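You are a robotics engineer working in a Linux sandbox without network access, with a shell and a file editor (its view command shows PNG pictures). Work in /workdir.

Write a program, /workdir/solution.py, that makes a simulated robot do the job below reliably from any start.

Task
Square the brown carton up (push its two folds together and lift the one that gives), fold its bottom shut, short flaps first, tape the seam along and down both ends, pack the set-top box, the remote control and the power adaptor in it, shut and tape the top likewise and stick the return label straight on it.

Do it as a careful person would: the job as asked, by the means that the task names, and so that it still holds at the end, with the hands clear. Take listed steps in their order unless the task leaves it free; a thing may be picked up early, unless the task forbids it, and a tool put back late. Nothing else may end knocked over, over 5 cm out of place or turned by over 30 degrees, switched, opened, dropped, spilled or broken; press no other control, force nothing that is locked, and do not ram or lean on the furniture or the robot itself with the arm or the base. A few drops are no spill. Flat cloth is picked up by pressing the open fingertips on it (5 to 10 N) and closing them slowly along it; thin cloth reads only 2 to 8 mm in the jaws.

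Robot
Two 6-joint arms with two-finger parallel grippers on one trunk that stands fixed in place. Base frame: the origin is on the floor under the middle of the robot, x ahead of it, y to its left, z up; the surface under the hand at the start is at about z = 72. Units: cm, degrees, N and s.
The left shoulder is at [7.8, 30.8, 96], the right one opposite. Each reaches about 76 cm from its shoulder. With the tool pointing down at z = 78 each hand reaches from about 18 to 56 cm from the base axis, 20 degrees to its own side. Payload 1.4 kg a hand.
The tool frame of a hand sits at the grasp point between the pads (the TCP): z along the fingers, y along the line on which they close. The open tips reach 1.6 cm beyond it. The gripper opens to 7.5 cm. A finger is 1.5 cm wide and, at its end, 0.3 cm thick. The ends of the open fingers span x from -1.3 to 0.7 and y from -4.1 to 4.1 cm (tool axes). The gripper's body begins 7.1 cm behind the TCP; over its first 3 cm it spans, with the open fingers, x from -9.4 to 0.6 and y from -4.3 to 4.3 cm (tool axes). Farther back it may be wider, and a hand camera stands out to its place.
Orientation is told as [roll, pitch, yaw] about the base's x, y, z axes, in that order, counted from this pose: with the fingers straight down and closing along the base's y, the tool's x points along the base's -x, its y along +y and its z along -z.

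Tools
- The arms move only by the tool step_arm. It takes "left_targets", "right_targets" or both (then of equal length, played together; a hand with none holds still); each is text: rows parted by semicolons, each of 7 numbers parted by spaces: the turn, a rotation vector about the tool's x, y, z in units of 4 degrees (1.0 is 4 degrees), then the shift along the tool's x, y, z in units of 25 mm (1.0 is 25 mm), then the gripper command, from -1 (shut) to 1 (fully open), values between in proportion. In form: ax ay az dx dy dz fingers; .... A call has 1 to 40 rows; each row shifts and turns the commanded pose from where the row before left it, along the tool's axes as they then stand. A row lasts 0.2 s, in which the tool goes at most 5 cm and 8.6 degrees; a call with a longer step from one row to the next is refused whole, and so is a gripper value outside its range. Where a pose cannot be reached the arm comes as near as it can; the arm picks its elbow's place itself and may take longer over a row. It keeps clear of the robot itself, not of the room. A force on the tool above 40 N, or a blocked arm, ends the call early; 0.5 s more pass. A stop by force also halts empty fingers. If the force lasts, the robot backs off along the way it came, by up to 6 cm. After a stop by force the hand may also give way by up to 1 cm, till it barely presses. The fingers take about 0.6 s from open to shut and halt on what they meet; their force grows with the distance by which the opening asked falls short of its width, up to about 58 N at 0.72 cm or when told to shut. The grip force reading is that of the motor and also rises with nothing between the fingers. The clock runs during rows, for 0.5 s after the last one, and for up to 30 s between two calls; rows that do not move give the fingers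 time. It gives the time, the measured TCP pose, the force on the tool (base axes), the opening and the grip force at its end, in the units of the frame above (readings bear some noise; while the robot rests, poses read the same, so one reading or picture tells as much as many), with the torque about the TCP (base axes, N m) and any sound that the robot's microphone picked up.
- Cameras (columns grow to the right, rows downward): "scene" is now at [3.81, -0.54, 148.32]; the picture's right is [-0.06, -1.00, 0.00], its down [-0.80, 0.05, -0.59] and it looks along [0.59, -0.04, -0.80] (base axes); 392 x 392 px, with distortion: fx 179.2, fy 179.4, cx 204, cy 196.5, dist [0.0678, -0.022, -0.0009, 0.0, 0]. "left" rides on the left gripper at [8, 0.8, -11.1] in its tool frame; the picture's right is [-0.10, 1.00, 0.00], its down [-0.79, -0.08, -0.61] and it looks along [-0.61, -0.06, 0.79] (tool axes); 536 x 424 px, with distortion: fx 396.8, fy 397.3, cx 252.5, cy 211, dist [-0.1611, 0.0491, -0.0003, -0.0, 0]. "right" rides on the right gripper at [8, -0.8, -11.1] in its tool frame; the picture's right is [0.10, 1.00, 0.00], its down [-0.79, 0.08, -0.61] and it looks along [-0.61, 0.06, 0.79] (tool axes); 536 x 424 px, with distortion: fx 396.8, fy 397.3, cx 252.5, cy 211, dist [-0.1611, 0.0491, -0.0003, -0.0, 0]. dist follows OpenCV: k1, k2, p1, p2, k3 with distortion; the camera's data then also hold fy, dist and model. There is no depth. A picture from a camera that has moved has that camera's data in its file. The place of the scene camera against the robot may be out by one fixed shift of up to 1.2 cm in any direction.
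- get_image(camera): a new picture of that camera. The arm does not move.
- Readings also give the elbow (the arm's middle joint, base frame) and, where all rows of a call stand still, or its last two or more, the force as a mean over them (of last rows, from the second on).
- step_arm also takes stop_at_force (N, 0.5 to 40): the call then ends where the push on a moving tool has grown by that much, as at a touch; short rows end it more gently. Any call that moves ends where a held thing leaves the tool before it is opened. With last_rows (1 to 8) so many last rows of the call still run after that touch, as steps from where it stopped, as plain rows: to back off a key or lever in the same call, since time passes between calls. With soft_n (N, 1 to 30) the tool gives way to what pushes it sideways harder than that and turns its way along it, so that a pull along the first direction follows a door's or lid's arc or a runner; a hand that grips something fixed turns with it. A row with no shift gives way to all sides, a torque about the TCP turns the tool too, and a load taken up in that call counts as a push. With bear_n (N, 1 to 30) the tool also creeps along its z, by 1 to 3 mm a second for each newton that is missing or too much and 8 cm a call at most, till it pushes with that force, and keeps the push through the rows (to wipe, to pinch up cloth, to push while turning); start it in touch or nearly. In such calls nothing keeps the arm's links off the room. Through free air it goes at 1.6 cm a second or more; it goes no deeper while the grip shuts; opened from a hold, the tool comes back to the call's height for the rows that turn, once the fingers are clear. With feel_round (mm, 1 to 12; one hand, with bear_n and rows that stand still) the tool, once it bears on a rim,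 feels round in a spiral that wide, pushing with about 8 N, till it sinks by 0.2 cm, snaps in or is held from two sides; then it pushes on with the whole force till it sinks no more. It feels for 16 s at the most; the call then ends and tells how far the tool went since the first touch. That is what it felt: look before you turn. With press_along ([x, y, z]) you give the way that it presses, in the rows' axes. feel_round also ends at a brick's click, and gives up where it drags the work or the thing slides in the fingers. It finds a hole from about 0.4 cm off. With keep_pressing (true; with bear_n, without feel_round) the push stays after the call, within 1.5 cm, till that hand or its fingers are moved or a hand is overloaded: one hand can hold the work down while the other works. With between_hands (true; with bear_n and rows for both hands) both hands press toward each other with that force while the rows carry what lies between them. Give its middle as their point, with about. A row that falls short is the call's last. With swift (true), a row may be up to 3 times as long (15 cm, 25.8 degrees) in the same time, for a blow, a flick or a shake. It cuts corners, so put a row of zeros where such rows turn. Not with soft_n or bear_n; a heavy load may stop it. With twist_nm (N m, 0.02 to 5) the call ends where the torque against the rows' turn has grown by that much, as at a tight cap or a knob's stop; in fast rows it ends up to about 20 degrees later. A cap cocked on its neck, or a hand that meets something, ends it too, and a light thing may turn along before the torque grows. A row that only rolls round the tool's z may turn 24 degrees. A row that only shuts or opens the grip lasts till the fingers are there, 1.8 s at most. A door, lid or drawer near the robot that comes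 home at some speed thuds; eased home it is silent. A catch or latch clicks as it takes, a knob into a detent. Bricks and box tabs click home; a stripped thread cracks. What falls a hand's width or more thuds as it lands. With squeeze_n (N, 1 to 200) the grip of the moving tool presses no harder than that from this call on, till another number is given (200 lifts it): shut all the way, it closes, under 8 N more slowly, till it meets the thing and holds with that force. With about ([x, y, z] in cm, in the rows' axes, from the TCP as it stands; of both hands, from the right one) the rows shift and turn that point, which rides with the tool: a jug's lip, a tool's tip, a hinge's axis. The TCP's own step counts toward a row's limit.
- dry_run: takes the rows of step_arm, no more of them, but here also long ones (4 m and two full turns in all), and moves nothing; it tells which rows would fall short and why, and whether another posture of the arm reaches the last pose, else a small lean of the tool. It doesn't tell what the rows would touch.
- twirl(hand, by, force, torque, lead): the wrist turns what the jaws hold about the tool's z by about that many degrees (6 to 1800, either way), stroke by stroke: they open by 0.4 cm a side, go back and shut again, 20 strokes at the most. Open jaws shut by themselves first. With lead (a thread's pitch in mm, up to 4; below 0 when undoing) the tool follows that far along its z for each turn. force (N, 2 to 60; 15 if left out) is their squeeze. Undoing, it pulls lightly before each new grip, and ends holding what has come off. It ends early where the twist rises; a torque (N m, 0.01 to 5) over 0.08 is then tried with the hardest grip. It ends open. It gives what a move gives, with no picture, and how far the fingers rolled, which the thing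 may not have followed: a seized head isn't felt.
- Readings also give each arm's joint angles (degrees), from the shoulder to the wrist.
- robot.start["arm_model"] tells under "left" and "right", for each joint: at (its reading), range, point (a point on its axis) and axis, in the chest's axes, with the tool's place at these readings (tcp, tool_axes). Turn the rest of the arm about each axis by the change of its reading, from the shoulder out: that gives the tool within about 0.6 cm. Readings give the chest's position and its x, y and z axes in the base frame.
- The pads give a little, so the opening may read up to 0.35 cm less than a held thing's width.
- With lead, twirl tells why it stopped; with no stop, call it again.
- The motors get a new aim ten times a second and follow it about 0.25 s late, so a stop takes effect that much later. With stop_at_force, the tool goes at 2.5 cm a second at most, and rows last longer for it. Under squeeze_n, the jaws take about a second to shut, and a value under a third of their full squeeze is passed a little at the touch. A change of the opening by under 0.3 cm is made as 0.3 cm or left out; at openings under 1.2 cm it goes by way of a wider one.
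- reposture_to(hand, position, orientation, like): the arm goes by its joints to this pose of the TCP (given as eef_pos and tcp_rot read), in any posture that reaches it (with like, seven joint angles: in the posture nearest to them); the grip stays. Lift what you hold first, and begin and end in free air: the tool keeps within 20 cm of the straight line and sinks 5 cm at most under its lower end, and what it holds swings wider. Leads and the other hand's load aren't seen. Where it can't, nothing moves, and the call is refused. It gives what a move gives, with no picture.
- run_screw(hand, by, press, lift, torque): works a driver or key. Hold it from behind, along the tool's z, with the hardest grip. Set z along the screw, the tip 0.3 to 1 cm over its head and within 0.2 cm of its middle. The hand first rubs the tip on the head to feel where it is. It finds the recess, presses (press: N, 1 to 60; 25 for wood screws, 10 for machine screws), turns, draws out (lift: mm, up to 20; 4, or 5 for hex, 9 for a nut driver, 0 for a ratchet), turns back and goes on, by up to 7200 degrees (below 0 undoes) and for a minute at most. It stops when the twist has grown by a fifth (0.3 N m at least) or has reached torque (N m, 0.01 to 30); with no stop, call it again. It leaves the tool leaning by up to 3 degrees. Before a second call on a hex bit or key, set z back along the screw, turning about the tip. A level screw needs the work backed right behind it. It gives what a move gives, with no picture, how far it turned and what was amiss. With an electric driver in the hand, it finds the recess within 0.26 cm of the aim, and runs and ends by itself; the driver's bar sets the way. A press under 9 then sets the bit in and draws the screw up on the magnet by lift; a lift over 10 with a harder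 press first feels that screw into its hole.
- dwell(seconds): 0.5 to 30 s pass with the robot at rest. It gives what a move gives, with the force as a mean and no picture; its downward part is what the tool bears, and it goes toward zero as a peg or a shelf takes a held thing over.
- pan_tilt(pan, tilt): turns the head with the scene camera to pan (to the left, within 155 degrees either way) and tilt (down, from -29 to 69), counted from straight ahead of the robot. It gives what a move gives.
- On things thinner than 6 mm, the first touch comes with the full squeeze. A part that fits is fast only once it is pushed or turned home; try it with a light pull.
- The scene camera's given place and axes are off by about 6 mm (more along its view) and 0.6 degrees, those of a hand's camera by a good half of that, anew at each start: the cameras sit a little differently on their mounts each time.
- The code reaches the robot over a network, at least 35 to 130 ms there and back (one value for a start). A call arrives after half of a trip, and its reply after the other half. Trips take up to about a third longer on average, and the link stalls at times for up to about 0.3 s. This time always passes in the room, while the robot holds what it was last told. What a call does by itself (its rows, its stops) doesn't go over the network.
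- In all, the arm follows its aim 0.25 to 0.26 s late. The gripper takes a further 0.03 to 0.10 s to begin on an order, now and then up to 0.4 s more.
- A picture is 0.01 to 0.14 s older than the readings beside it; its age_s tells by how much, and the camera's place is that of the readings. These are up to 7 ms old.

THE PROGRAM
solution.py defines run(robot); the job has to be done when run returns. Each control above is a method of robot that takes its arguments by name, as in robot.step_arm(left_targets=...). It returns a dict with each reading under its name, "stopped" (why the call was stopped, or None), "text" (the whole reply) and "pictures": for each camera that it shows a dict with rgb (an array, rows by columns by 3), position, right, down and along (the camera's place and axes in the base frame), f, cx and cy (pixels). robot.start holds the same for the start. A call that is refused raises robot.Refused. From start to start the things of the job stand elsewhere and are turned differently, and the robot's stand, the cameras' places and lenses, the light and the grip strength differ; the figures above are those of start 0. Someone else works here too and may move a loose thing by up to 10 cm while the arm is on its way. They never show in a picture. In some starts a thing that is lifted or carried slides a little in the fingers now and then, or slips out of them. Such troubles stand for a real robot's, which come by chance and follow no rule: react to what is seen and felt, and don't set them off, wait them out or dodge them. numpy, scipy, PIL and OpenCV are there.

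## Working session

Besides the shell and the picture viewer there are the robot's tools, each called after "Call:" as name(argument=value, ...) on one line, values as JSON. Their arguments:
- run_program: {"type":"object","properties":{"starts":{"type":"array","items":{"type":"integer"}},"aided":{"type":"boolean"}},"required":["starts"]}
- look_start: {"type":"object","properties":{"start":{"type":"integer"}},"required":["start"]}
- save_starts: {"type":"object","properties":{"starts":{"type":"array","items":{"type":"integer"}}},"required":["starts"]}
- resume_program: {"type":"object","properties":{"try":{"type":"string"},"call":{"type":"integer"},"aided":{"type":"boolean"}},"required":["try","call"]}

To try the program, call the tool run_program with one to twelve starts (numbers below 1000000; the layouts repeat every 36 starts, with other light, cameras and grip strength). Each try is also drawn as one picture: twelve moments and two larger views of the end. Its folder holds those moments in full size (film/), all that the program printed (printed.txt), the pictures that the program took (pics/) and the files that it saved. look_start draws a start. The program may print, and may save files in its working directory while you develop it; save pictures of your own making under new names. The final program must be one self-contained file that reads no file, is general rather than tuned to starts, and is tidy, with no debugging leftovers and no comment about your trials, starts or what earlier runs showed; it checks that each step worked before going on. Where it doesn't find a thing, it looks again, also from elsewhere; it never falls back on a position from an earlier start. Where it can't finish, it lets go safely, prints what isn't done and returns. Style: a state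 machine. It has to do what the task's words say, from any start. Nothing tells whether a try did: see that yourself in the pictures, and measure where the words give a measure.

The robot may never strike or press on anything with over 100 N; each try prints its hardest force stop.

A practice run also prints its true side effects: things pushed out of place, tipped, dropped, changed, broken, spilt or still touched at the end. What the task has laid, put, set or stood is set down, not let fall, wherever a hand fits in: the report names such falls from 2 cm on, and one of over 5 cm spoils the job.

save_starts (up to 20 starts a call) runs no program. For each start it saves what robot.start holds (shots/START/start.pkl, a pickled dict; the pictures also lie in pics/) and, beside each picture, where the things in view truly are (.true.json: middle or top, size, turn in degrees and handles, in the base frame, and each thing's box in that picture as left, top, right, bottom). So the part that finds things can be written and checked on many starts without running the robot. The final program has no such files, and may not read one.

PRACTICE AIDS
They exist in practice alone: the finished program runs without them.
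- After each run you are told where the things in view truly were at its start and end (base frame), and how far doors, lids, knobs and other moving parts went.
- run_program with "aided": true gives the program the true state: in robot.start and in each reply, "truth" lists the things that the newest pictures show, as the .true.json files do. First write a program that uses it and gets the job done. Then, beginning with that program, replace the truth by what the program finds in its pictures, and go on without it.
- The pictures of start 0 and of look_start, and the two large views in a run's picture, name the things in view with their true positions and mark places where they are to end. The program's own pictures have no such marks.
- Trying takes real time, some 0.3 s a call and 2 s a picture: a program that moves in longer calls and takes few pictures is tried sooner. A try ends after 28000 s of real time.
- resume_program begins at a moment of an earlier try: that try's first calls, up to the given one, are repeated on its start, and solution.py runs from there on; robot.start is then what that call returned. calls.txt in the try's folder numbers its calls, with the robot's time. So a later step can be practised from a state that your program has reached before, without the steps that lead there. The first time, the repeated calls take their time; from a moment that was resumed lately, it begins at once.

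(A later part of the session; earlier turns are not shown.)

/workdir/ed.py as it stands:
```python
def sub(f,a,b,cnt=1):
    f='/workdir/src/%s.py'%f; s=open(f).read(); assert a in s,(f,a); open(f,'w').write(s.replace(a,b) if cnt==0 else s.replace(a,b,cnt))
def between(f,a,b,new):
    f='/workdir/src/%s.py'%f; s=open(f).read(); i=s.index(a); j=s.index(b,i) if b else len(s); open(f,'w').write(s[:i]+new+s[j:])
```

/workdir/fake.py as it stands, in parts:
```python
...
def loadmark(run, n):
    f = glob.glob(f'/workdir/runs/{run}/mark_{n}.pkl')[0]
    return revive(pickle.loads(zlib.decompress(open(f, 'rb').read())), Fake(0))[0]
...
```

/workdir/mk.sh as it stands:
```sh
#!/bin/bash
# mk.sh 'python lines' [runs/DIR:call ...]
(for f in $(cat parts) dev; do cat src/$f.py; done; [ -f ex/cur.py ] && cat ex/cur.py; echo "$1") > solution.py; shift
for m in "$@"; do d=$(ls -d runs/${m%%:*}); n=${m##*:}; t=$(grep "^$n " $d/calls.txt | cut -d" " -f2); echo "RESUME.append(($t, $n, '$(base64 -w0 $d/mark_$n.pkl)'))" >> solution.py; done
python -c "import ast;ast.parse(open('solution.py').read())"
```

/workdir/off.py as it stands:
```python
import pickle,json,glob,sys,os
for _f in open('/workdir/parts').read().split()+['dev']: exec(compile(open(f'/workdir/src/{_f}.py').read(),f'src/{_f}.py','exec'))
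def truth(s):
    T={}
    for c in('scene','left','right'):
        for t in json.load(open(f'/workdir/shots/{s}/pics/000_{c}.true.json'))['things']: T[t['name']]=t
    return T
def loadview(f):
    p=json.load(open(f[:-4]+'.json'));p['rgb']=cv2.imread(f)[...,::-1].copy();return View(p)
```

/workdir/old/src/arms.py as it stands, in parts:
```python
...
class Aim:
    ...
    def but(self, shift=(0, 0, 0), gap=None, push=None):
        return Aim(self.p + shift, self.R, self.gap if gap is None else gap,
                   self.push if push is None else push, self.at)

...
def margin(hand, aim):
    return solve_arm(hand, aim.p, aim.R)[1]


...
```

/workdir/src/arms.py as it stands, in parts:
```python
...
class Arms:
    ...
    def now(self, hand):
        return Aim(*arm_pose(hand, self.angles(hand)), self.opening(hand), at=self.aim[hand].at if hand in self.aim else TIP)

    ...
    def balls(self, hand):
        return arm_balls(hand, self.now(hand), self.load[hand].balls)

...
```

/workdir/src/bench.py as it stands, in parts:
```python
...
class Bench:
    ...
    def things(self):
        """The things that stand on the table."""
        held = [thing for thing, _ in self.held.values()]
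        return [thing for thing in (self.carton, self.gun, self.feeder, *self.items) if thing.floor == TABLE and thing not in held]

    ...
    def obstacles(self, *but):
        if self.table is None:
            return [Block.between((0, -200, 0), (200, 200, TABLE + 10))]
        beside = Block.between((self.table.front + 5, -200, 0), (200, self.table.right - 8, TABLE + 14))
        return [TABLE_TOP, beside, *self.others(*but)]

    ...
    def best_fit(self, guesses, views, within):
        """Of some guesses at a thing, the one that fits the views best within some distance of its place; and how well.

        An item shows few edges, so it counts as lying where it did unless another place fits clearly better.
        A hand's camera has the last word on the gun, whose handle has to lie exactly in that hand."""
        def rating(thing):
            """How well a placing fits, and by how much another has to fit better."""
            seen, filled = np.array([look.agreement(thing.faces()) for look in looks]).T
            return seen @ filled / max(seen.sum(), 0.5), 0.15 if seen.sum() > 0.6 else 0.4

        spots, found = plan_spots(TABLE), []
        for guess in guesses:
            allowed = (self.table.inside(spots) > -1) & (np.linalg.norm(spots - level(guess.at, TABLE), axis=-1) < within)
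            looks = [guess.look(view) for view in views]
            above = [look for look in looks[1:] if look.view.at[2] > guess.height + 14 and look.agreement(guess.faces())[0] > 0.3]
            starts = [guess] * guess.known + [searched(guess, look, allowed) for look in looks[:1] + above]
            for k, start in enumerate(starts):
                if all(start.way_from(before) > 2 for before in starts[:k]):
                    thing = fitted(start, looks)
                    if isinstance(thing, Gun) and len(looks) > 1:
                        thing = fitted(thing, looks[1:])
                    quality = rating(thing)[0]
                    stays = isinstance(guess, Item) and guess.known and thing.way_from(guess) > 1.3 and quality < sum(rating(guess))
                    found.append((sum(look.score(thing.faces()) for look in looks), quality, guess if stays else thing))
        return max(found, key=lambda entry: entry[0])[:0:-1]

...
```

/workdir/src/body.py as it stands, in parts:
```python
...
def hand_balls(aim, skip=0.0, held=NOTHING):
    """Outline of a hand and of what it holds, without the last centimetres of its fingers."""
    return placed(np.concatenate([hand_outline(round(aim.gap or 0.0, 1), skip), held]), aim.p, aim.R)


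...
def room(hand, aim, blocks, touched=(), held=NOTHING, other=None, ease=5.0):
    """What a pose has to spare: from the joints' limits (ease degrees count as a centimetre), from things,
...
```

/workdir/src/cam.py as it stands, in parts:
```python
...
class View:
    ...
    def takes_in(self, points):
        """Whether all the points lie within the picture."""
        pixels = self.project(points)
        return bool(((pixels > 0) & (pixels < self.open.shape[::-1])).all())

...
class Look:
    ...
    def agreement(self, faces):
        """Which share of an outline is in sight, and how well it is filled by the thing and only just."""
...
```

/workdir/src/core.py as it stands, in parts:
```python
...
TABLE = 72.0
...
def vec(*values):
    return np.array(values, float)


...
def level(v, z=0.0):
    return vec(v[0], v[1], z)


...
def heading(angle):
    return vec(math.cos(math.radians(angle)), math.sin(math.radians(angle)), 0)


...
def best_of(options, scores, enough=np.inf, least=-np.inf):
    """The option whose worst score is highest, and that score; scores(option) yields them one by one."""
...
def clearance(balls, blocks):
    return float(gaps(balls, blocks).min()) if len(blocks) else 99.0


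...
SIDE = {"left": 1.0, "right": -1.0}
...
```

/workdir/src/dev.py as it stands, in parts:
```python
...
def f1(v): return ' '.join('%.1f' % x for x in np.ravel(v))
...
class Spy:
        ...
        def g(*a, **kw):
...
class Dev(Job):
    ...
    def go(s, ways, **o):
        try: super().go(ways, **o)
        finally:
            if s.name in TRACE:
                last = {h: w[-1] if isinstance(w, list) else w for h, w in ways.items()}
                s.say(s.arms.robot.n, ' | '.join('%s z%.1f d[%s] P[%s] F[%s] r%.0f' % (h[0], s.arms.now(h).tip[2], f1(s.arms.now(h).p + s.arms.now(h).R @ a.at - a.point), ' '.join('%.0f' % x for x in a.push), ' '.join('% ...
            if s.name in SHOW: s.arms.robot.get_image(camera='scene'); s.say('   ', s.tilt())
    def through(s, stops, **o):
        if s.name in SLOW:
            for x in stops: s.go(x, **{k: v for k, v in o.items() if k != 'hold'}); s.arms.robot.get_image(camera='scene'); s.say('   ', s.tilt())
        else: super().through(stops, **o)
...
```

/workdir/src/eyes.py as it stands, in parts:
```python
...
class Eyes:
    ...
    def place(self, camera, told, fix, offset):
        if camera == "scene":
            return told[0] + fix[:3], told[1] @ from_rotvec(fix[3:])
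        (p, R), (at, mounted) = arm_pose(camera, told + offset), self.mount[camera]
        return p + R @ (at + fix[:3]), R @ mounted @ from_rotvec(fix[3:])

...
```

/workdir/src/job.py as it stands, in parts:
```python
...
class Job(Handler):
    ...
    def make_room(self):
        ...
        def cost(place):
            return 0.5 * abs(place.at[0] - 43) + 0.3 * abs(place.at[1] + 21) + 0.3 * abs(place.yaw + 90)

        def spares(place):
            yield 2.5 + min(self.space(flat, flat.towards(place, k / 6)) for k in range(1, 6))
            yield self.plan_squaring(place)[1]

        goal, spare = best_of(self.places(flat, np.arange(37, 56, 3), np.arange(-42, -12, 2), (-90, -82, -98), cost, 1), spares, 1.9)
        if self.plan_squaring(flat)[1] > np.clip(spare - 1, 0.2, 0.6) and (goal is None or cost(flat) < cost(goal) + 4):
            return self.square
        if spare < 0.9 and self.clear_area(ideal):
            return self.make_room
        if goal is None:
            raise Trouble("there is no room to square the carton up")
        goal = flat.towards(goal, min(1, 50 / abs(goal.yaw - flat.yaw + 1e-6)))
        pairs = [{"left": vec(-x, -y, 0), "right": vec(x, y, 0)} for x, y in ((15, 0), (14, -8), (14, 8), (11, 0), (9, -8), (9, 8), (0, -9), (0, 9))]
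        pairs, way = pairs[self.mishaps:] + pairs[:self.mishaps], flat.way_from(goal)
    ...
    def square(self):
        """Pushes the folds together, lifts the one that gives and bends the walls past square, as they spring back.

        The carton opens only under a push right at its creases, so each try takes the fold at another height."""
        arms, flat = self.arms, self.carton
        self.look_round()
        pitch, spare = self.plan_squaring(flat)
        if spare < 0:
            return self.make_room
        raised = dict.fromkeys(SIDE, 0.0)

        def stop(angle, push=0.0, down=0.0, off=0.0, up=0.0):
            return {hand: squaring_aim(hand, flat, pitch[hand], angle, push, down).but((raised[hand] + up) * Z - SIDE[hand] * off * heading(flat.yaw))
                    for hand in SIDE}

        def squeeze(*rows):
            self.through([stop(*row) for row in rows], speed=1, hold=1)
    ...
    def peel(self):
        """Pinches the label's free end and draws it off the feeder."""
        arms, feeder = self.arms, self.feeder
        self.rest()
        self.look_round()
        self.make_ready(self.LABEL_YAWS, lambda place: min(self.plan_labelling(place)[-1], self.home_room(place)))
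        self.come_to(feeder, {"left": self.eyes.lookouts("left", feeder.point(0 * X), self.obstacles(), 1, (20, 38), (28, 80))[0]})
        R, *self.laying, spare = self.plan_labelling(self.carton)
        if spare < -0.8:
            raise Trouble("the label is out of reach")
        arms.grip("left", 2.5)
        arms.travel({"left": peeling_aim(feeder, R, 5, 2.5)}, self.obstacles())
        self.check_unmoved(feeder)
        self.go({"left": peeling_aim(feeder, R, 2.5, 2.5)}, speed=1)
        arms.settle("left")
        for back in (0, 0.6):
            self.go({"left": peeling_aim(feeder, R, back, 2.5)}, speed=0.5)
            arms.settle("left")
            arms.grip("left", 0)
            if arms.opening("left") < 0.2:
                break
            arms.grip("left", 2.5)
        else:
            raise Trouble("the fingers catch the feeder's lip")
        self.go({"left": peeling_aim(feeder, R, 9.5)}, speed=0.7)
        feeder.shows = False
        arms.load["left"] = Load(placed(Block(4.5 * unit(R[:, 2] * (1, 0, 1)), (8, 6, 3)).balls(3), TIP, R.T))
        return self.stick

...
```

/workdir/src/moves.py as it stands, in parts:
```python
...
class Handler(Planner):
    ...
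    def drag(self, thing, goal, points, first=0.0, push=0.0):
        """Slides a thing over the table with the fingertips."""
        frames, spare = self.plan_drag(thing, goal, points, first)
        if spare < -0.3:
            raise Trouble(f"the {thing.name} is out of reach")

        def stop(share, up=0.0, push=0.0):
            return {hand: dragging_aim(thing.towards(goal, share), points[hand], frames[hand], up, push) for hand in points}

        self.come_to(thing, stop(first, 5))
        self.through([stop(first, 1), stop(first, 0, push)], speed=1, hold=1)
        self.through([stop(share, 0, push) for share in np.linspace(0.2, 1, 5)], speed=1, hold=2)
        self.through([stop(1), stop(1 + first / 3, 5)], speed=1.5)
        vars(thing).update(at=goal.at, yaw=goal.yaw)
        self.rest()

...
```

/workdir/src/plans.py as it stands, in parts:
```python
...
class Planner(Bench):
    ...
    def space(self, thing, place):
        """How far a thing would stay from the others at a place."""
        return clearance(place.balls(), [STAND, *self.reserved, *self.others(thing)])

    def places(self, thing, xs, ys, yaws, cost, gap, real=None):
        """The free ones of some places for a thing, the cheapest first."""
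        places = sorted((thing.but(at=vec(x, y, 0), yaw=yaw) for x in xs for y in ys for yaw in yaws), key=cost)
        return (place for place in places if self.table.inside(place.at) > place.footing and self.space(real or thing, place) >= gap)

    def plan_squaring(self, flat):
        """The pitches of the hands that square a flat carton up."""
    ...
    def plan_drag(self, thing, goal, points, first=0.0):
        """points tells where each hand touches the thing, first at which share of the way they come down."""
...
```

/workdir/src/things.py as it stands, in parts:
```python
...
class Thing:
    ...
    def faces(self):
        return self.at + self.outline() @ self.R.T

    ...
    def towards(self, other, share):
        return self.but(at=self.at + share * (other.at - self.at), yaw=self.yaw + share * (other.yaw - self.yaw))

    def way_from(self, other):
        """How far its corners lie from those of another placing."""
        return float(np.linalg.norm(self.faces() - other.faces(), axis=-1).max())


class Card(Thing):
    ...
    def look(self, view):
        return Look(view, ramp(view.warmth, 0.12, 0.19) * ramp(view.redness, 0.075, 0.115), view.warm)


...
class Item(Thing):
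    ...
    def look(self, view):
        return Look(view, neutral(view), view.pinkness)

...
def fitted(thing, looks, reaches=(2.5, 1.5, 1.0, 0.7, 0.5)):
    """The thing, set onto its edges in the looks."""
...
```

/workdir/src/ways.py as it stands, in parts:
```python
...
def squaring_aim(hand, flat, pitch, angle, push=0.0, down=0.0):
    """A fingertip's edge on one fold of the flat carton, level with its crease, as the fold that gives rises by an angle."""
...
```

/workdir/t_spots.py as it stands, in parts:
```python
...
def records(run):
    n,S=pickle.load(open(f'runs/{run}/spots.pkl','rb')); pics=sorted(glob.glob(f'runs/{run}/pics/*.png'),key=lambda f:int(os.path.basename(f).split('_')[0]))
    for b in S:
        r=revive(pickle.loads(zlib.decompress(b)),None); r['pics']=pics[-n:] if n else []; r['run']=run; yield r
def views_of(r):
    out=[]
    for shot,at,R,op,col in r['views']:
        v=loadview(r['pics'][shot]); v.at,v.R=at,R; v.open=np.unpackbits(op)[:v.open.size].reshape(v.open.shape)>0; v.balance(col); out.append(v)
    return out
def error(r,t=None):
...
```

```bash
cd /workdir && cat fake.py | head -60; cat > t_x.py <<'EOF'
from t_spots import *
for run,nm in (('168_start22','gun'),('168_start20','adaptor'),('168_start21','adaptor'),('168_start20','gun')):
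  for k,r in enumerate(records(run)):
    if nm in r['found'].name:
        e=error(r)
        print(run[-2:],k,r['n'],r['state'],len(r['views']),'guess',f1(r['guesses'][0].at[:2]),'%.0f'%r['guesses'][0].yaw,'found',f1(r['found'].at[:2]),'%.0f'%r['found'].yaw,'q%.2f'%r['quality'], 'e',None if e is None else f1(e))
EOF
python t_x.py
```

```text
from off import *
class Fake:
    """ideal arms; pictures replayed from a run folder"""
    class Refused(Exception): pass
    def __init__(s, start, folder=None):
        s.start = pickle.load(open(f'/workdir/shots/{start}/start.pkl', 'rb')); s.r = dict(s.start); s.r['stopped'] = None; s.r['text'] = ''; s.t = 0
        s.pics = sorted(glob.glob(f'{folder}/pics/*.png'))[3:] if folder else []
        s.pose = {h: (vec(*s.r[h + '_eef_pos']), Rotation.from_euler('xyz', s.r[h + '_tcp_rot'], degrees=True).as_matrix() @ DOWN) for h in SIDE}; s.width = {h: 0 for h in SIDE}
    def step_arm(s, left_targets=None, right_targets=None, **k):
        for h, t in (('left', left_targets), ('right', right_targets)):
            if not t: continue
            p, R = s.pose[h]
            for row in t.split(';'):
                v = vec(*map(float, row.split())); p = p + R @ v[3:6] * 2.5; R = R @ from_rotvec(v[:3] * 4)
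            s.pose[h] = p, R; s.r[h + '_eef_pos'] = list(p); s.r[h + '_tcp_rot'] = list(to_rpy(R)); s.r[h + '_opening'] = max(s.width[h], (v[6] + 1) * 3.75)
        s.t += 0.5 + 0.2 * len((left_targets or right_targets).split(';')); s.r['t'] = s.t
        return dict(s.r)
    def pan_tilt(s, **k): return dict(s.r)
    def dwell(s, seconds): s.t += seconds; return dict(s.r)
    def get_image(s, camera):
        f = s.pics.pop(0); assert camera in f, (camera, f)
        p = json.load(open(f[:-4] + '.json')); p['rgb'] = cv2.imread(f)[..., ::-1].copy()
        return dict(s.r, pictures={camera: p})
def drawn(v, faces, scale=1.0, pts=None, flip=False):
    im = cv2.resize(np.clip(v.rgb[..., ::-1] * 150 * (.5 + .5 * v.open[..., None]), 0, 255).astype(np.uint8), None, fx=scale, fy=scale, interpolation=cv2.INTER_CUBIC if scale > 1 else cv2.INTER_AREA)
    for q in v.project(faces): cv2.polylines(im, [np.round(((np.clip(q, -2000, 2000) + .5) * scale - .5) * 16).astype(np.int32)], True, (0, 255, 255), 1, cv2.LINE_AA, 4)
    return im[::-1, ::-1].copy() if flip else im
def sheetpng(ims, cols, out='/workdir/v/a.png'):
    H = max(i.shape[0] for i in ims); W = max(i.shape[1] for i in ims); ims = [cv2.copyMakeBorder(i, 0, H - i.shape[0], 0, W - i.shape[1], 0) for i in ims]
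    while len(ims) % cols: ims.append(ims[0] * 0)
    cv2.imwrite(out, np.vstack([np.hstack(ims[i:i + cols]) for i in range(0, len(ims), cols)]))
def world(s, C=None):
    d = pickle.load(open('/workdir/layouts.pkl', 'rb'))[s]; b = (C or Planner)(Fake(s)); tb = b.table = object.__new__(Table)
    tb.front, tb.left = d['front'], d['left']; tb.back, tb.right = tb.front + 68, tb.left - 87
    tb.leaflet = Block.between((0, d['ly'] - 46, 0), (24, d['ly'], 32)).placed(vec(d['lx'], 0, TABLE), turn(Y, 28))
    b.carton = FlatCarton(*d['flat']); b.gun = Gun(*d['blue tape gun']); b.feeder = Feeder(d['return label'][0], d['return label'][1] + 90)
    b.items = [C(*d[C.name]) for C in (SetTopBox, Remote, Adaptor)]
    for t in b.things(): t.known = True
    return b
def loadmark(run, n):
    f = glob.glob(f'/workdir/runs/{run}/mark_{n}.pkl')[0]
    return revive(pickle.loads(zlib.decompress(open(f, 'rb').read())), Fake(0))[0]
def runview(job, f, rest=True):
    """a picture of a run as the program saw it (arms at rest masked)"""
    cam = f.split('_')[-1][:-4]; v = loadview(f); E = job.eyes
    v.at, v.R = E.place(cam, E.told(cam, v), E.fix[cam], job.arms.offset.get(cam))
    if cam == 'scene' and rest: v = v.without(sum((arm_parts(h, rest_aim(h)) for h in SIDE), []), .9)
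    v.balance(E.colour[cam]); return v
def closeviews(job, fs, gap=0.0):
    """pictures taken together, the arms masked where their own cameras say they are"""
    E=job.eyes; cams=[f.split('_')[-1][:-4] for f in fs]; vs=[loadview(f) for f in fs]; aims={h:rest_aim(h) for h in SIDE}
    for c,v in zip(cams,vs):
        if c!='scene': aims[c]=Aim(*arm_pose(c,E.told(c,v)+job.arms.offset[c]),gap)
    out=[]
    for c,v in zip(cams,vs):
        v.at,v.R=E.place(c,E.told(c,v),E.fix[c],job.arms.offset.get(c))
        for h in SIDE:
            parts=arm_parts(h,aims[h]); v=v.without(parts[:3],.35) if h==c else v.without(parts,.9)
        v.balance(E.colour[c]); out.append(v)
    return out
22 1 3 survey 1 guess 50.0 -15.0 0 found 52.9 -58.6 9 q0.74 e -0.1 -0.2 0.1
22 6 40 survey 1 guess 52.9 -58.6 9 found 52.5 -58.1 9 q0.76 e -0.5 0.3 0.2
22 12 47 stow_gun 2 guess 52.5 -58.1 9 found 53.6 -57.8 10 q0.76 e 1.0 -0.2 1.0
22 13 53 stow_gun 2 guess 53.6 -57.8 10 found 52.4 -58.3 6 q0.84 e -0.1 -0.5 -2.5
22 35 189 fetch_gun 2 guess 58.5 -68.0 0 found 61.6 -67.8 -1 q0.67 e 3.0 -0.1 -1.0
22 37 194 fetch_gun 1 guess 61.6 -67.8 -1 found 58.7 -67.8 1 q0.72 e None
22 38 201 fetch_gun 2 guess 58.7 -67.8 1 found 61.2 -67.8 -1 q0.69 e 2.6 -0.2 -1.2
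22 39 207 fetch_gun 2 guess 61.2 -67.8 -1 found 55.6 -67.3 8 q0.74 e -3.0 0.6 8.4
22 41 212 fetch_gun 1 guess 55.6 -67.3 8 found 58.3 -66.7 -7 q0.72 e None
22 42 219 fetch_gun 2 guess 58.3 -66.7 -7 found 60.4 -67.0 -8 q0.74 e 2.2 -0.1 -2.1
22 43 225 fetch_gun 2 guess 60.4 -67.0 -8 found 60.0 -67.0 -8 q0.78 e 1.7 -0.2 -1.0
22 45 235 fetch_gun 1 guess 58.9 -69.0 -8 found 60.3 -68.3 -6 q0.71 e None
22 46 242 fetch_gun 2 guess 60.3 -68.3 -6 found 63.5 -68.9 -6 q0.68 e 3.1 -0.3 -0.8
22 48 247 fetch_gun 1 guess 63.5 -68.9 -6 found 60.5 -68.4 -5 q0.72 e None
22 49 254 fetch_gun 2 guess 60.5 -68.4 -5 found 63.7 -69.0 -6 q0.68 e 3.4 -0.4 -0.6
22 51 259 fetch_gun 1 guess 63.7 -69.0 -6 found 60.4 -68.1 -7 q0.74 e None
22 52 266 fetch_gun 2 guess 60.4 -68.1 -7 found 63.9 -68.7 -8 q0.68 e 3.6 -0.2 -0.8
20 5 3 survey 1 guess 50.0 -15.0 0 found 54.9 -1.0 86 q0.89 e 1.1 1.0 -3.5
20 10 40 survey 1 guess 54.9 -1.0 86 found 55.7 -0.2 88 q0.89 e 1.9 0.1 -1.0
20 23 117 make_room 2 guess 55.7 -0.2 88 found 55.7 -0.2 88 q0.03 e 0.7 7.8 -1.0
20 24 123 make_room 1 guess 55.7 -0.2 88 found 55.7 -0.2 88 q0.00 e 0.7 7.8 -1.0
20 26 133 make_room 1 guess 55.8 0.3 88 found 62.0 -0.6 108 q0.77 e 1.0 1.3 19.0
20 27 140 make_room 2 guess 62.0 -0.6 108 found 62.0 -0.6 108 q0.26 e 1.0 1.3 19.0
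20 28 145 make_room 1 guess 62.0 -0.6 108 found 62.0 -0.6 108 q0.00 e 1.0 1.3 19.0
20 30 155 make_room 1 guess 60.9 0.6 108 found 63.1 0.4 54 q0.50 e -0.0 0.7 -1.7
21 5 3 survey 1 guess 50.0 -15.0 0 found 56.4 0.2 -73 q0.84 e -0.4 -0.9 0.8
21 10 40 survey 1 guess 56.4 0.2 -73 found 56.3 0.5 -70 q0.67 e -0.7 -0.9 3.8
21 16 75 make_room 2 guess 56.3 0.5 -70 found 56.3 0.5 -70 q0.49 e -0.9 -1.5 3.8
21 20 103 make_room 2 guess 56.3 0.5 -70 found 56.7 1.6 -73 q0.87 e -1.7 -0.9 0.9
21 21 108 make_room 1 guess 56.7 1.6 -73 found 56.7 1.6 -73 q0.00 e -1.7 -0.9 0.9
21 22 123 make_room 1 guess 48.7 4.0 -150 found 49.5 2.8 -150 q0.90 e -0.5 -0.1 0.7
21 24 131 make_room 2 guess 49.5 2.8 -150 found 49.5 3.4 -151 q0.89 e -0.8 -0.8 -0.3
21 25 137 make_room 2 guess 49.5 3.4 -151 found 49.5 3.3 -152 q0.88 e -0.7 -0.6 -0.8
21 26 151 make_room 1 guess 57.7 10.0 75 found 58.3 9.7 75 q0.83 e -0.9 0.4 -0.5
21 28 160 make_room 2 guess 58.3 9.7 75 found 55.7 2.2 77 q0.79 e 0.3 1.2 2.0
21 30 170 make_room 2 guess 55.7 2.2 77 found 55.6 2.0 77 q0.85 e 0.0 1.2 1.6
21 31 173 make_room 2 guess 55.6 2.0 77 found 55.4 2.1 74 q0.87 e 0.0 1.4 -1.2
21 32 190 make_room 1 guess 57.7 10.0 75 found 58.4 9.1 75 q0.89 e -0.9 0.4 -3.2
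21 34 199 make_room 2 guess 58.4 9.1 75 found 58.4 9.1 75 q0.88 e -0.9 0.4 -3.2
21 35 202 make_room 1 guess 58.4 9.1 75 found 58.4 9.1 75 q0.10 e -0.9 0.4 -3.2
21 37 213 make_room 1 guess 60.5 8.8 75 found 60.0 9.3 73 q0.89 e -1.1 0.3 -2.2
21 38 218 make_room 2 guess 60.0 9.3 73 found 59.9 9.4 75 q0.86 e -1.0 0.5 -0.1
21 39 223 make_room 1 guess 53.4 3.2 73 found 53.4 3.2 73 q0.84 e -1.3 0.9 -12.2
21 41 231 make_room 2 guess 53.4 3.2 73 found 54.6 3.7 83 q0.95 e -0.5 -0.0 -2.3
21 42 235 make_room 2 guess 54.6 3.7 83 found 54.6 3.8 85 q0.96 e -0.4 0.0 -0.0
21 43 249 make_room 1 guess 48.7 4.0 30 found 48.6 3.7 27 q0.85 e -1.3 0.1 1.9
20 1 3 survey 1 guess 50.0 -15.0 0 found 57.7 -56.1 11 q0.69 e -0.6 0.8 0.7
20 6 40 survey 1 guess 57.7 -56.1 11 found 59.5 -56.1 12 q0.73 e 1.3 0.5 1.6
20 12 48 stow_gun 2 guess 59.5 -56.1 12 found 61.1 -55.5 9 q0.68 e 2.0 -0.1 -0.7
20 13 51 stow_gun 2 guess 61.1 -55.5 9 found 57.1 -56.6 6 q0.65 e -2.1 -0.7 -3.9
20 15 56 stow_gun 1 guess 57.1 -56.6 6 found 59.6 -56.0 11 q0.72 e 0.4 -0.4 1.4
20 16 61 stow_gun 2 guess 59.6 -56.0 11 found 61.3 -55.2 10 q0.67 e 2.2 0.1 -0.4
20 17 67 stow_gun 2 guess 61.3 -55.2 10 found 59.6 -56.1 8 q0.72 e 0.3 -0.4 -2.2
```

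```bash
cd /workdir && cat > t_x.py <<'EOF'
from t_spots import *
import sys
for run in sys.argv[1:]:
  for k,r in enumerate(records(run)):
    if 'gun' in r['found'].name and len(r['views'])==2 and error(r) is not None:
        vs=views_of(r); g=r['guesses'][0]; looks=[g.look(v) for v in vs]
        j=fitted(g,looks); h=fitted(j,looks[1:])
        print(run[-2:],r['n'],r['state'][:5],'joint',f1(error(r,j)),'| hand',f1(error(r,h)),'| seen %.2f %.2f'%looks[1].agreement(j.faces()),'scene %.2f'%looks[0].agreement(j.faces())[0],'z%.0f'%vs[1].at[2],'in',vs[1].takes_in(j.faces()))
EOF
(OMP_NUM_THREADS=1 python t_x.py 168_start22 168_start23 168_start20 > /tmp/a.txt & OMP_NUM_THREADS=1 python t_x.py 168_start24 168_start29 168_start21 > /tmp/b.txt; wait); cat /tmp/a.txt /tmp/b.txt; grep -n "class Gun" -A45 src/things.py
```

```text
22 47 stow_ joint -0.1 -0.2 0.6 | hand 1.0 -0.2 1.0 | seen 0.61 0.86 scene 0.94 z84 in False
22 53 stow_ joint -0.2 -0.2 -0.4 | hand -0.1 -0.5 -2.5 | seen 0.78 0.91 scene 0.76 z81 in False
22 189 fetch joint 0.0 -0.1 0.4 | hand 3.0 -0.1 -1.0 | seen 0.78 0.76 scene 0.96 z84 in False
22 201 fetch joint -0.0 -0.1 0.5 | hand 2.6 -0.2 -1.2 | seen 0.76 0.75 scene 0.97 z84 in False
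22 207 fetch joint 0.0 -0.1 -0.1 | hand -3.0 0.6 8.4 | seen 0.92 0.80 scene 0.45 z79 in False
22 219 fetch joint 0.0 -0.1 -0.7 | hand 2.2 -0.1 -2.1 | seen 0.84 0.73 scene 0.95 z85 in False
22 225 fetch joint 0.1 -0.1 0.5 | hand 1.7 -0.2 -1.0 | seen 0.84 0.83 scene 0.85 z83 in False
22 242 fetch joint 0.1 -0.1 0.9 | hand 3.1 -0.3 -0.8 | seen 0.89 0.68 scene 0.95 z84 in False
22 254 fetch joint 0.1 -0.1 0.9 | hand 3.4 -0.4 -0.6 | seen 0.95 0.73 scene 0.81 z83 in False
22 266 fetch joint 0.0 -0.1 -0.1 | hand 3.6 -0.2 -0.8 | seen 0.94 0.73 scene 0.85 z83 in False
23 48 stow_ joint 0.0 -0.1 0.6 | hand -0.4 0.0 1.3 | seen 0.61 0.86 scene 0.95 z86 in False
23 51 stow_ joint 0.1 -0.1 0.2 | hand 0.1 0.2 1.7 | seen 0.83 0.78 scene 0.71 z82 in False
23 178 fetch joint 0.3 -0.1 -0.4 | hand 0.3 0.1 -1.0 | seen 0.87 0.78 scene 0.93 z85 in False
23 184 fetch joint 0.4 -0.0 -1.3 | hand 1.0 0.2 -0.1 | seen 0.95 0.77 scene 0.68 z82 in False
23 321 tape joint -0.6 -0.3 0.3 | hand -0.8 -0.1 0.9 | seen 1.00 0.89 scene 0.88 z95 in False
23 327 tape joint -0.1 -0.6 -1.4 | hand -0.3 0.1 1.5 | seen 1.00 0.70 scene 0.50 z91 in False
23 678 tape joint -0.3 -0.4 -1.5 | hand -0.7 -0.1 0.1 | seen 1.00 0.80 scene 0.87 z95 in False
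23 682 tape joint -0.0 -0.5 -2.2 | hand -0.4 -0.1 -0.1 | seen 0.99 0.70 scene 0.48 z91 in False
23 822 retur joint 0.0 -0.4 -2.4 | hand -0.3 -0.2 -1.3 | seen 0.96 0.84 scene 0.81 z90 in False
23 825 retur joint 0.1 -0.4 -1.7 | hand -0.3 -0.2 -0.4 | seen 0.90 0.82 scene 0.67 z86 in False
20 48 stow_ joint 0.3 -0.2 -0.6 | hand 2.0 -0.1 -0.7 | seen 0.59 0.77 scene 0.96 z83 in False
20 51 stow_ joint 0.3 -0.4 0.6 | hand -2.1 -0.7 -3.9 | seen 0.78 0.72 scene 0.58 z79 in False
20 61 stow_ joint 0.3 -0.1 -0.6 | hand 2.2 0.1 -0.4 | seen 0.58 0.74 scene 0.97 z83 in False
20 67 stow_ joint 0.3 -0.2 -1.1 | hand 0.3 -0.4 -2.1 | seen 0.74 0.77 scene 0.62 z79 in False
24 47 stow_ joint -0.1 -0.2 -0.5 | hand -0.1 0.1 1.4 | seen 0.62 0.79 scene 0.93 z84 in False
24 51 stow_ joint -0.1 -0.3 0.5 | hand -0.1 0.5 4.5 | seen 0.83 0.62 scene 0.62 z80 in False
24 148 fetch joint 0.1 -0.3 0.4 | hand 0.8 -0.4 -0.4 | seen 0.70 0.79 scene 0.95 z84 in False
24 154 fetch joint 0.1 -0.4 0.1 | hand 1.7 -0.0 1.8 | seen 0.89 0.66 scene 0.70 z80 in False
24 268 tape joint -0.2 -0.6 1.4 | hand -0.1 -0.8 0.5 | seen 1.00 0.85 scene 0.84 z94 in False
24 272 tape joint -0.2 -0.6 1.8 | hand 0.1 -0.8 0.2 | seen 1.00 0.80 scene 0.46 z91 in False
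24 647 tape joint -0.2 -0.6 1.1 | hand -0.2 -0.7 0.6 | seen 1.00 0.85 scene 0.83 z95 in False
24 650 tape joint -0.2 -0.6 1.3 | hand 0.0 -0.8 0.4 | seen 1.00 0.79 scene 0.46 z91 in False
24 791 retur joint -0.1 -0.5 0.1 | hand 0.0 -0.6 -1.2 | seen 0.87 0.78 scene 0.92 z89 in False
24 797 retur joint -0.1 -0.5 0.4 | hand 0.2 -0.6 -0.1 | seen 0.87 0.71 scene 0.75 z86 in False
29 47 stow_ joint -0.4 -0.4 1.4 | hand -0.3 -0.5 0.9 | seen 0.60 0.84 scene 0.89 z84 in False
29 50 stow_ joint -0.4 -0.3 0.5 | hand -0.4 -0.3 0.3 | seen 0.80 0.72 scene 0.70 z80 in False
29 124 fetch joint -0.3 -0.3 0.1 | hand 0.4 -0.6 -2.5 | seen 0.74 0.83 scene 0.95 z84 in False
29 128 fetch joint -0.4 -0.4 -0.1 | hand 2.1 -0.5 -0.5 | seen 0.92 0.72 scene 0.74 z80 in False
29 235 tape joint -0.4 -0.1 -1.1 | hand -1.8 -0.1 -1.2 | seen 1.00 0.72 scene 0.88 z94 in False
29 240 tape joint -0.4 -0.1 -1.4 | hand -1.6 0.1 -0.7 | seen 1.00 0.79 scene 0.50 z91 in False
29 639 tape joint -0.5 -0.1 -0.8 | hand -1.8 0.3 1.1 | seen 1.00 0.77 scene 0.87 z94 in False
29 645 tape joint -0.4 -0.1 -0.8 | hand -1.8 0.3 1.7 | seen 1.00 0.78 scene 0.51 z91 in False
29 814 retur joint -0.4 -0.1 -1.1 | hand -0.4 -0.2 -2.0 | seen 0.93 0.84 scene 0.90 z89 in False
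29 820 retur joint -0.4 -0.2 -0.7 | hand -0.4 -0.2 -1.7 | seen 0.86 0.80 scene 0.78 z86 in False
21 48 stow_ joint -0.2 -0.3 -0.1 | hand 0.9 -0.4 0.2 | seen 0.63 0.83 scene 0.95 z86 in False
21 54 stow_ joint -0.3 -0.3 -1.5 | hand -0.3 -0.3 -2.0 | seen 0.83 0.83 scene 0.79 z82 in False
246:class Gun(Thing):
247-    """The tape gun on its side; its x runs from the handle to the roller."""
248-
249-    name, height, spread = "tape gun", 75.5, (2.0, 2.0, 5.0)
250-    yaws = property(lambda self: self.yaw + np.arange(-90, 90, 4.0) if self.known else range(-180, 180, 4))
251-    BALLS = np.array([*[(a, -1.7, 0, 1.8) for a in range(-14, -1, 2)], (9, -2.5, 0, 3.2), (13.5, -4.5, 0, 2.7),
252-                      *[(*(vec(4.1, 1.1, z) + 4.2 * heading(a)), 1.1) for a in range(0, 360, 30) for z in (-1.8, 1.8)],
253-                      *[(x, y, -2.3, 0.6) for x in range(0, 15, 2) for y in (-1.8 - 0.3 * x, 0.5 - 0.3 * x, 2.5 - 0.3 * x)]])
254-    MIDDLE, ROLLER, HANDLE = 74.9, vec(14.9, -5.1, 0), vec(-4.5, -1.7, -0.3)
255-    TAPING = axes(leaning(-X, 15), X)
256-    hands, width, weight, middle = ("right",), 2.2, 5.0, vec(1.5, 0.1, 2.9)
257-
258-    def holds(self):
259-        """The hold for taping, then those for carrying."""
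260-        for R in (self.TAPING, *(axes(leaning(-X, lean), -X) for lean in (20, 30, 38, 44, 50))):
261-            yield self.HANDLE + (self.MIDDLE - TABLE) * Z, R, self.width
262-
263-    def tight_holds(self):
264-        """Holds that stand upright or lean over the roll."""
265-        for lean, flip in ((0, 1), (0, -1), (-14, 1), (-14, -1), (-25, 1), (15, -1), (28, 1)):
266-            yield self.HANDLE + (self.MIDDLE - TABLE) * Z, axes(leaning(-X, lean), flip * X), self.width
267-
268-    def balls(self, step=None):
269-        return placed(self.BALLS, level(self.at, self.MIDDLE), self.R)
270-
271-    def outline(self):
272-        hub = [np.array(sheet(-3.4, 3.4, 1.4, 77.4, 77.4)) @ turn(Z, a).T + (4.1, 1.1, 0) for a in range(0, 180, 45)]
273-        return np.r_[Block((-7.8, -1.85, self.MIDDLE), (12.8, 2.1, 2.6)).faces(), hub]
274-
275-    def bulk(self):
276-        return [Block((-8.3, -1.7, self.MIDDLE), (14, 2.6, 3)), Block((4.1, 1.1, self.MIDDLE), (10.4, 10.4, 5.8)),
277-                Block((11.5, -3.2, self.MIDDLE), (8, 6.5, 5.8))]
278-
279-    def surroundings(self):
280-        return [Block((-4, -1.7, TABLE), (28, 20, 8)).placed(self.at, self.R)]
281-
282-    def look(self, view):
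283-        return Look(view, ramp(-view.warmth, 0.15, 0.3), -view.warm)
284-
285-
286-class Label(Thing):
287-    """Its x runs from the end that is pinched, and may be raised, to the other one."""
288-
289-    name, spread, raised, pressed = "label", (2.0, 2.0, 8.0), 0.0, False
290-    yaws = property(lambda self: self.yaw + np.arange(-30, 31, 5.0))
291-    PINCH = -3.3 * X
```

```bash
cd /workdir && cat > t_y.py <<'EOF'
from fake import *
for run,n in (('168_start20',153),('168_start20',183),('168_start21',249),('168_start21',280)):
    s=loadmark(run,n); flat=s.carton
    print(run,n,'flat',f1(flat.at[:2]),flat.yaw,'front',s.table.front,'left',s.table.left,[(t.name[:3],f1(t.at[:2]),round(t.yaw)) for t in s.things()[1:]])
    def cost(place): return 0.5 * abs(place.at[0] - 43) + 0.3 * abs(place.at[1] + 21) + 0.3 * abs(place.yaw + 90)
    def spares(place):
        yield 2.5 + min(s.space(flat, flat.towards(place, k / 6)) for k in range(1, 6))
        yield s.plan_squaring(place)[1]
    goal, spare = best_of(s.places(flat, np.arange(37, 56, 3), np.arange(-42, -12, 2), (-90, -82, -98), cost, 1), spares, 1.9)
    print('  goal',f1(goal.at[:2]),goal.yaw,spare,'now',s.plan_squaring(flat),'way',flat.way_from(goal))
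EOF
python t_y.py; grep -n "def way_from" -A4 src/things.py
```

```text
168_start20 153 flat 54.6 -25.2 -89.24406162661523 front 34.8 left 17.4 [('tap', '63.3 -64.0', 0), ('lab', '68.1 4.4', -2), ('set', '44.9 -55.7', 4), ('rem', '54.2 9.4', 4), ('pow', '60.9 0.6', 108)]
  goal 49.0 -22.0 -82 2.1393006778473818 now ({'left': 30, 'right': 30}, -1.6861762578753625) way 9.237578377379116
168_start20 183 flat 50.2 -27.4 -84.32460086199312 front 34.8 left 17.4 [('tap', '63.3 -64.0', 0), ('lab', '68.1 4.4', -2), ('set', '44.9 -55.7', 4), ('rem', '54.2 9.4', 4), ('pow', '63.1 0.4', 54)]
  goal 49.0 -28.0 -82 0.7219872587129348 now ({'left': 10, 'right': 30}, -0.055746087145564616) way 2.2369620014607556
168_start21 249 flat 54.8 -28.1 -73.20667661368637 front 35.2 left 16.2 [('tap', '57.7 -64.0', 0), ('lab', '65.0 0.4', -8), ('set', '45.5 -57.1', -1), ('rem', '44.3 10.1', 21), ('pow', '48.6 3.7', 27)]
  goal 49.0 -26.0 -82 1.2582833916575822 now ({'left': 30, 'right': 30}, -8.490187065333284) way 9.610755716859032
168_start21 280 flat 50.6 -26.4 -83.04533102200418 front 35.2 left 16.2 [('tap', '57.7 -64.0', 0), ('lab', '65.0 0.4', -8), ('set', '45.5 -57.1', -1), ('rem', '44.3 10.1', 21), ('pow', '48.6 3.7', 27)]
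  goal 49.0 -26.0 -82 1.2582833916575822 now ({'left': 0, 'right': 30}, -0.4724668658528728) way 2.07034917534681
70:    def way_from(self, other):
71-        """How far its corners lie from those of another placing."""
72-        return float(np.linalg.norm(self.faces() - other.faces(), axis=-1).max())
73-
74-
```

```bash
cd /workdir && cat > t_y.py <<'EOF'
from fake import *
for run,ns in (('168_start20',(153,167,183,200,217,234)),('168_start21',(249,263,280,295,312,329,346))):
  for n in ns:
    s=loadmark(run,n); flat=s.carton
    def cost(place): return 0.5 * abs(place.at[0] - 43) + 0.3 * abs(place.at[1] + 21) + 0.3 * abs(place.yaw + 90)
    def spares(place):
        yield 2.5 + min(s.space(flat, flat.towards(place, k / 6)) for k in range(1, 6))
        yield s.plan_squaring(place)[1]
    goal, spare = best_of(s.places(flat, np.arange(37, 56, 3), np.arange(-42, -12, 2), (-90, -82, -98), cost, 1), spares, 1.9)
    pairs = [{"left": vec(-x, -y, 0), "right": vec(x, y, 0)} for x, y in ((15, 0), (14, -8), (14, 8), (11, 0), (9, -8), (9, 8), (0, -9), (0, 9))]
    pairs=pairs[s.mishaps:] + pairs[:s.mishaps]
    p,sp=best_of(pairs, lambda points: [s.plan_drag(flat, goal, points)[1]], 1.0)
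    print(run[-2:],n,'flat',f1(flat.at[:2]),'%.0f'%flat.yaw,'goal',f1(goal.at[:2]),goal.yaw,'%.1f'%spare,'now %.1f'%s.plan_squaring(flat)[1],'way %.1f'%flat.way_from(goal),f1(p['right']),'%.1f'%sp, 'gaps',[(t.name[:3],round(clearance(flat.balls(),t.blocks()),1)) for t in s.things()[1:] if clearance(flat.balls(),t.blocks())<4])
  # what limits
  blocks=s.obstacles(s.carton)[1:]; along=heading(flat.yaw)
  for hand in SIDE:
    for pitch in (0,10,20,30):
      o=[]
      for angle, off, up in ((2, 1.3, 0), (2, 0, 0), (2, 1.3, 5), *([(2, 13.5, 6)] if hand == "left" else [(70, 0, 0), (100, 0, 0), (146, 0, 0)])):
        aim = squaring_aim(hand, flat, pitch, angle).but(up * Z - SIDE[hand] * off * along)
        o.append('%.1f/%.1f/%.1f'%(room(hand, aim, blocks), hand_balls(aim, 3)[:, 2].min() - TABLE + 0.5, margin(hand, aim) / 10 - 0.5))
      print('   ',hand,pitch,*o)
EOF
python t_y.py; grep -n "def settle" -A16 src/arms.py; grep -n "def lag" -A6 src/arms.py; grep -n "    def move" -A40 src/arms.py
```

```text
20 153 flat 54.6 -25.2 -89 goal 49.0 -22.0 -82 2.1 now -1.7 way 9.2 14.0 8.0 0.0 1.9 gaps [('pow', 2.0)]
20 167 flat 50.7 -26.9 -85 goal 49.0 -28.0 -82 0.7 now -0.1 way 3.1 15.0 0.0 0.0 2.5 gaps [('pow', 2.7)]
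20 183 flat 50.2 -27.4 -84 goal 49.0 -28.0 -82 0.7 now -0.1 way 2.2 14.0 -8.0 0.0 1.7 gaps [('pow', 3.3)]
20 200 flat 50.0 -27.5 -84 goal 49.0 -28.0 -82 0.7 now -0.1 way 1.8 14.0 8.0 0.0 1.3 gaps [('pow', 3.4)]
20 217 flat 50.0 -27.5 -84 goal 49.0 -28.0 -82 0.7 now -0.1 way 2.0 11.0 0.0 0.0 2.5 gaps [('pow', 3.4)]
20 234 flat 50.0 -27.5 -84 goal 49.0 -28.0 -82 0.7 now -0.1 way 1.9 9.0 8.0 0.0 2.5 gaps [('pow', 3.4)]
    left 0 2.5/2.9/1.7 2.5/2.9/1.3 2.5/7.9/1.7 2.5/8.9/4.9
    left 10 2.5/2.7/3.9 2.5/2.7/3.5 2.5/7.7/3.9 2.5/8.7/5.9
    left 20 2.5/2.5/5.6 2.5/2.5/5.3 2.5/7.5/5.8 2.5/8.5/6.0
    left 30 2.5/2.1/5.9 2.5/2.1/5.7 2.5/7.1/6.0 2.5/8.1/5.0
    right 0 -10.0/4.1/-3.8 -9.1/4.1/-3.4 -10.3/9.1/-3.9 -6.4/17.7/-2.0 -3.7/18.4/-0.6 2.5/12.0/2.0
    right 10 -5.7/3.9/-1.6 -4.7/3.9/-1.2 -6.1/8.9/-1.8 1.6/17.5/0.5 2.5/18.2/1.7 2.5/11.8/4.0
    right 20 1.3/3.6/0.6 2.0/3.6/1.2 1.5/8.6/0.4 2.5/17.2/2.6 2.5/17.9/3.6 2.5/11.5/5.6
    right 30 1.0/3.2/3.0 1.8/3.2/3.6 2.5/8.2/2.8 2.5/16.8/4.5 2.5/17.5/5.1 2.5/11.1/5.7
21 249 flat 54.8 -28.1 -73 goal 49.0 -26.0 -82 1.3 now -8.5 way 9.6 15.0 0.0 0.0 1.2 gaps [('lab', 1.6)]
21 263 flat 50.9 -26.5 -84 goal 49.0 -26.0 -82 1.3 now -1.0 way 2.9 15.0 0.0 0.0 2.5 gaps [('lab', 1.7)]
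21 280 flat 50.6 -26.4 -83 goal 49.0 -26.0 -82 1.3 now -0.5 way 2.1 14.0 -8.0 0.0 1.7 gaps [('lab', 1.4)]
21 295 flat 50.6 -26.3 -83 goal 49.0 -26.0 -82 1.3 now -0.3 way 1.9 14.0 8.0 0.0 1.4 gaps [('lab', 1.4)]
21 312 flat 50.4 -25.8 -86 goal 49.0 -26.0 -82 1.3 now -0.8 way 3.0 11.0 0.0 0.0 2.0 gaps [('lab', 1.4)]
21 329 flat 50.3 -25.8 -85 goal 49.0 -26.0 -82 1.3 now -0.7 way 2.6 9.0 -8.0 0.0 1.7 gaps [('lab', 1.2)]
21 346 flat 50.3 -25.8 -86 goal 49.0 -26.0 -82 1.3 now -0.7 way 2.6 9.0 8.0 0.0 1.2 gaps [('lab', 1.2)]
    left 0 0.7/2.9/1.5 0.5/2.9/1.1 2.3/7.9/1.5 2.5/8.9/4.3
    left 10 0.7/2.7/3.9 1.2/2.7/3.4 2.5/7.7/3.8 2.5/8.7/5.7
    left 20 0.4/2.5/5.6 0.8/2.5/5.4 2.5/7.5/5.9 2.5/8.5/6.2
    left 30 0.7/2.1/5.9 1.1/2.1/5.8 2.5/7.1/6.3 2.5/8.1/5.1
    right 0 -8.6/4.1/-3.1 -7.8/4.1/-2.7 -8.9/9.1/-3.3 -6.1/17.7/-1.9 -0.0/18.4/-0.3 2.5/12.0/2.1
    right 10 -4.1/3.9/-0.9 -0.2/3.9/-0.4 -4.5/8.9/-1.1 2.5/17.5/0.9 2.5/18.2/2.0 2.5/11.8/4.2
    right 20 2.5/3.6/1.5 2.5/3.6/2.0 2.5/8.6/1.3 2.5/17.2/3.0 2.5/17.9/3.9 2.5/11.5/5.7
    right 30 1.9/3.2/3.9 2.5/3.2/4.5 2.5/8.2/3.8 2.5/16.8/4.8 2.5/17.5/5.3 2.5/11.1/5.7
150:    def settle(self, *hands, tolerance=0.2, tries=3):
151-        """Corrects what is left between the aims and the measured poses, in free air."""
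152-        for _ in range(tries):
153-            off = [hand for hand in hands if norm(self.now(hand).point - self.aim[hand].point) > tolerance]
154-            if not off:
155-                return
156-            for hand in off:
157-                error = np.clip(self.last_q[hand] - self.angles(hand), -3, 3)
158-                wanted = np.where(np.abs(error) > 0.12, np.sign(error) * FRICTION_LAG, self.lead[hand])
159-                turned = np.abs(wanted - self.lead[hand]) > FRICTION_LAG
160-                self.trim[hand] = np.clip(self.trim[hand] + np.where(turned, 0.6, 0.9) * error, -4, 4)
161-                self.lead[hand] = np.where(turned, 0.6 * wanted, self.lead[hand])
162-            self.play({hand: [self.aim[hand]] for hand in off})
163-
164-    def grip(self, hand, gap):
165-        return self.play({hand: [self.aim[hand].but(gap=gap)] * 4})
166-
61:    def lag(self, hand):
62-        """How far a pushing hand has stayed short of its aim."""
63-        return float((self.aim[hand].point - self.now(hand).point) @ unit(self.aim[hand].push))
64-
65-    def balls(self, hand):
66-        return arm_balls(hand, self.now(hand), self.load[hand].balls)
67-
127:    def move(self, ways, speed=3.0, spin=7.0, hold=0):
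128-        """Straight moves through one or more aims for each hand; speed and spin are those of one row."""
129-        ways = {hand: way if isinstance(way, list) else [way] for hand, way in ways.items()}
130-        steps, before = {hand: [] for hand in ways}, dict(self.aim)
131-        for aims in zip(*ways.values()):
132-            count = max(math.ceil(max(norm(aim.p - before[hand].p) / speed, norm(rotvec(before[hand].R.T @ aim.R)) / spin,
133-                                      norm(aim.push - before[hand].push) / 3.0, 0.1)) for hand, aim in zip(ways, aims))
134-            for hand, aim in zip(ways, aims):
135-                steps[hand] += [before[hand].towards(aim, k / count) for k in range(1, count + 1)]
136-                before[hand] = aim
137-        return self.play({hand: s + s[-1:] * hold for hand, s in steps.items()})
138-
139-    def swing_steps(self, hand, way, goal, speed=4.0):
140-        """The aims of a move by the joints, with a short halt at each corner."""
141-        steps, q0 = [], self.last_q[hand]
142-        for q1 in way:
143-            poses = [arm_pose(hand, q0 + (q1 - q0) * k / 8) for k in range(9)]
144-            count = math.ceil(8 / speed * max(max(norm(p1 - p0), norm(rotvec(R0.T @ R1)) / 1.9, 0.01)
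145-                                              for (p0, R0), (p1, R1) in zip(poses, poses[1:])))
146-            steps += [Aim(*arm_pose(hand, q0 + (q1 - q0) * min(k / count, 1))) for k in range(1, count + 2)]
147-            q0 = q1
148-        return steps[:-1] + [goal]
149-
150-    def settle(self, *hands, tolerance=0.2, tries=3):
151-        """Corrects what is left between the aims and the measured poses, in free air."""
152-        for _ in range(tries):
153-            off = [hand for hand in hands if norm(self.now(hand).point - self.aim[hand].point) > tolerance]
154-            if not off:
155-                return
156-            for hand in off:
157-                error = np.clip(self.last_q[hand] - self.angles(hand), -3, 3)
158-                wanted = np.where(np.abs(error) > 0.12, np.sign(error) * FRICTION_LAG, self.lead[hand])
159-                turned = np.abs(wanted - self.lead[hand]) > FRICTION_LAG
160-                self.trim[hand] = np.clip(self.trim[hand] + np.where(turned, 0.6, 0.9) * error, -4, 4)
161-                self.lead[hand] = np.where(turned, 0.6 * wanted, self.lead[hand])
162-            self.play({hand: [self.aim[hand]] for hand in off})
163-
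164-    def grip(self, hand, gap):
165-        return self.play({hand: [self.aim[hand].but(gap=gap)] * 4})
166-
167-    def dwell(self, seconds):
```

```bash
cd /workdir && cat > /tmp/e.py <<'EOF'
from ed import *
sub('bench',"""                    if isinstance(thing, Gun) and len(looks) > 1:
                        thing = fitted(thing, looks[1:])""","""                    if isinstance(thing, Gun) and above:
                        thing = fitted(thing, above)""")
sub('bench',"A hand's camera has the last word on the gun, whose handle has to lie exactly in that hand.","A hand's camera above the gun has the last word on it, as its handle has to lie exactly in that hand.")
sub('moves',"""        \"\"\"Slides a thing over the table with the fingertips.\"\"\"
        frames, spare""","""        \"\"\"Slides a thing over the table with the fingertips, and makes up for the way by which they trail.\"\"\"
        arms = self.arms
        frames, spare""")
sub('moves',"""speed=1, hold=2)
        self.through([stop(1), stop(1 + first / 3, 5)], speed=1.5)""","""speed=1, hold=2)
        for _ in range(2):
            self.go({hand: arms.aim[hand].but(np.clip(level(aim.tip - arms.now(hand).tip), -1.5, 1.5)) for hand, aim in stop(1).items()}, speed=0.7, hold=1)
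        self.through([stop(1), stop(1 + first / 3, 5)], speed=1.5)""")
sub('job',"""        if self.plan_squaring(flat)[1] > np.clip(spare - 1, 0.2, 0.6) and (goal is None""","""        enough = np.clip(spare - 1, 0.2, 0.6) - 0.3 * min(self.mishaps, 3)
        if self.plan_squaring(flat)[1] > enough and (goal is None""")
sub('job',"""        if spare < 0:
            return self.make_room""","""        if spare < -0.8:
            return self.make_room""")
EOF
python - < /tmp/e.py; grep -n "def but" -A6 src/body.py src/core.py | head -30; ls runs/168_start24/pics/*.png | wc -l; sed -n '730,740p' runs/168_start29/calls.txt | cut -c1-200; ls runs/168_start29/pics | grep "^7[3-5].*png"
```

```text
src/core.py:221:    def but(self, shift=(0, 0, 0), gap=None, push=None):
src/core.py-222-        return Aim(self.p + shift, self.R, self.gap if gap is None else gap, self.push if push is None else push, self.at)
src/core.py-223-
src/core.py-224-    def slack(self, shift=(0, 0, 0), gap=None):
src/core.py-225-        return self.but(shift, gap, (0, 0, 0))
src/core.py-226-
src/core.py-227-    def towards(self, other, share):
178
730 1138.8 s step_arm
731 1138.8 s get_image
732 1140.3 s step_arm
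733 1141.0 s step_arm
734 1141.8 s step_arm
735 1143.6 s step_arm
736 1144.6 s step_arm
737 1145.9 s step_arm
738 1149.1 s step_arm
739 1152.9 s step_arm
740 1156.1 s step_arm
756_scene.png
758_scene.png
```

```bash
cd /workdir && ./mk.sh "MOST_TROUBLES=7"
```

```text
(no output)
```

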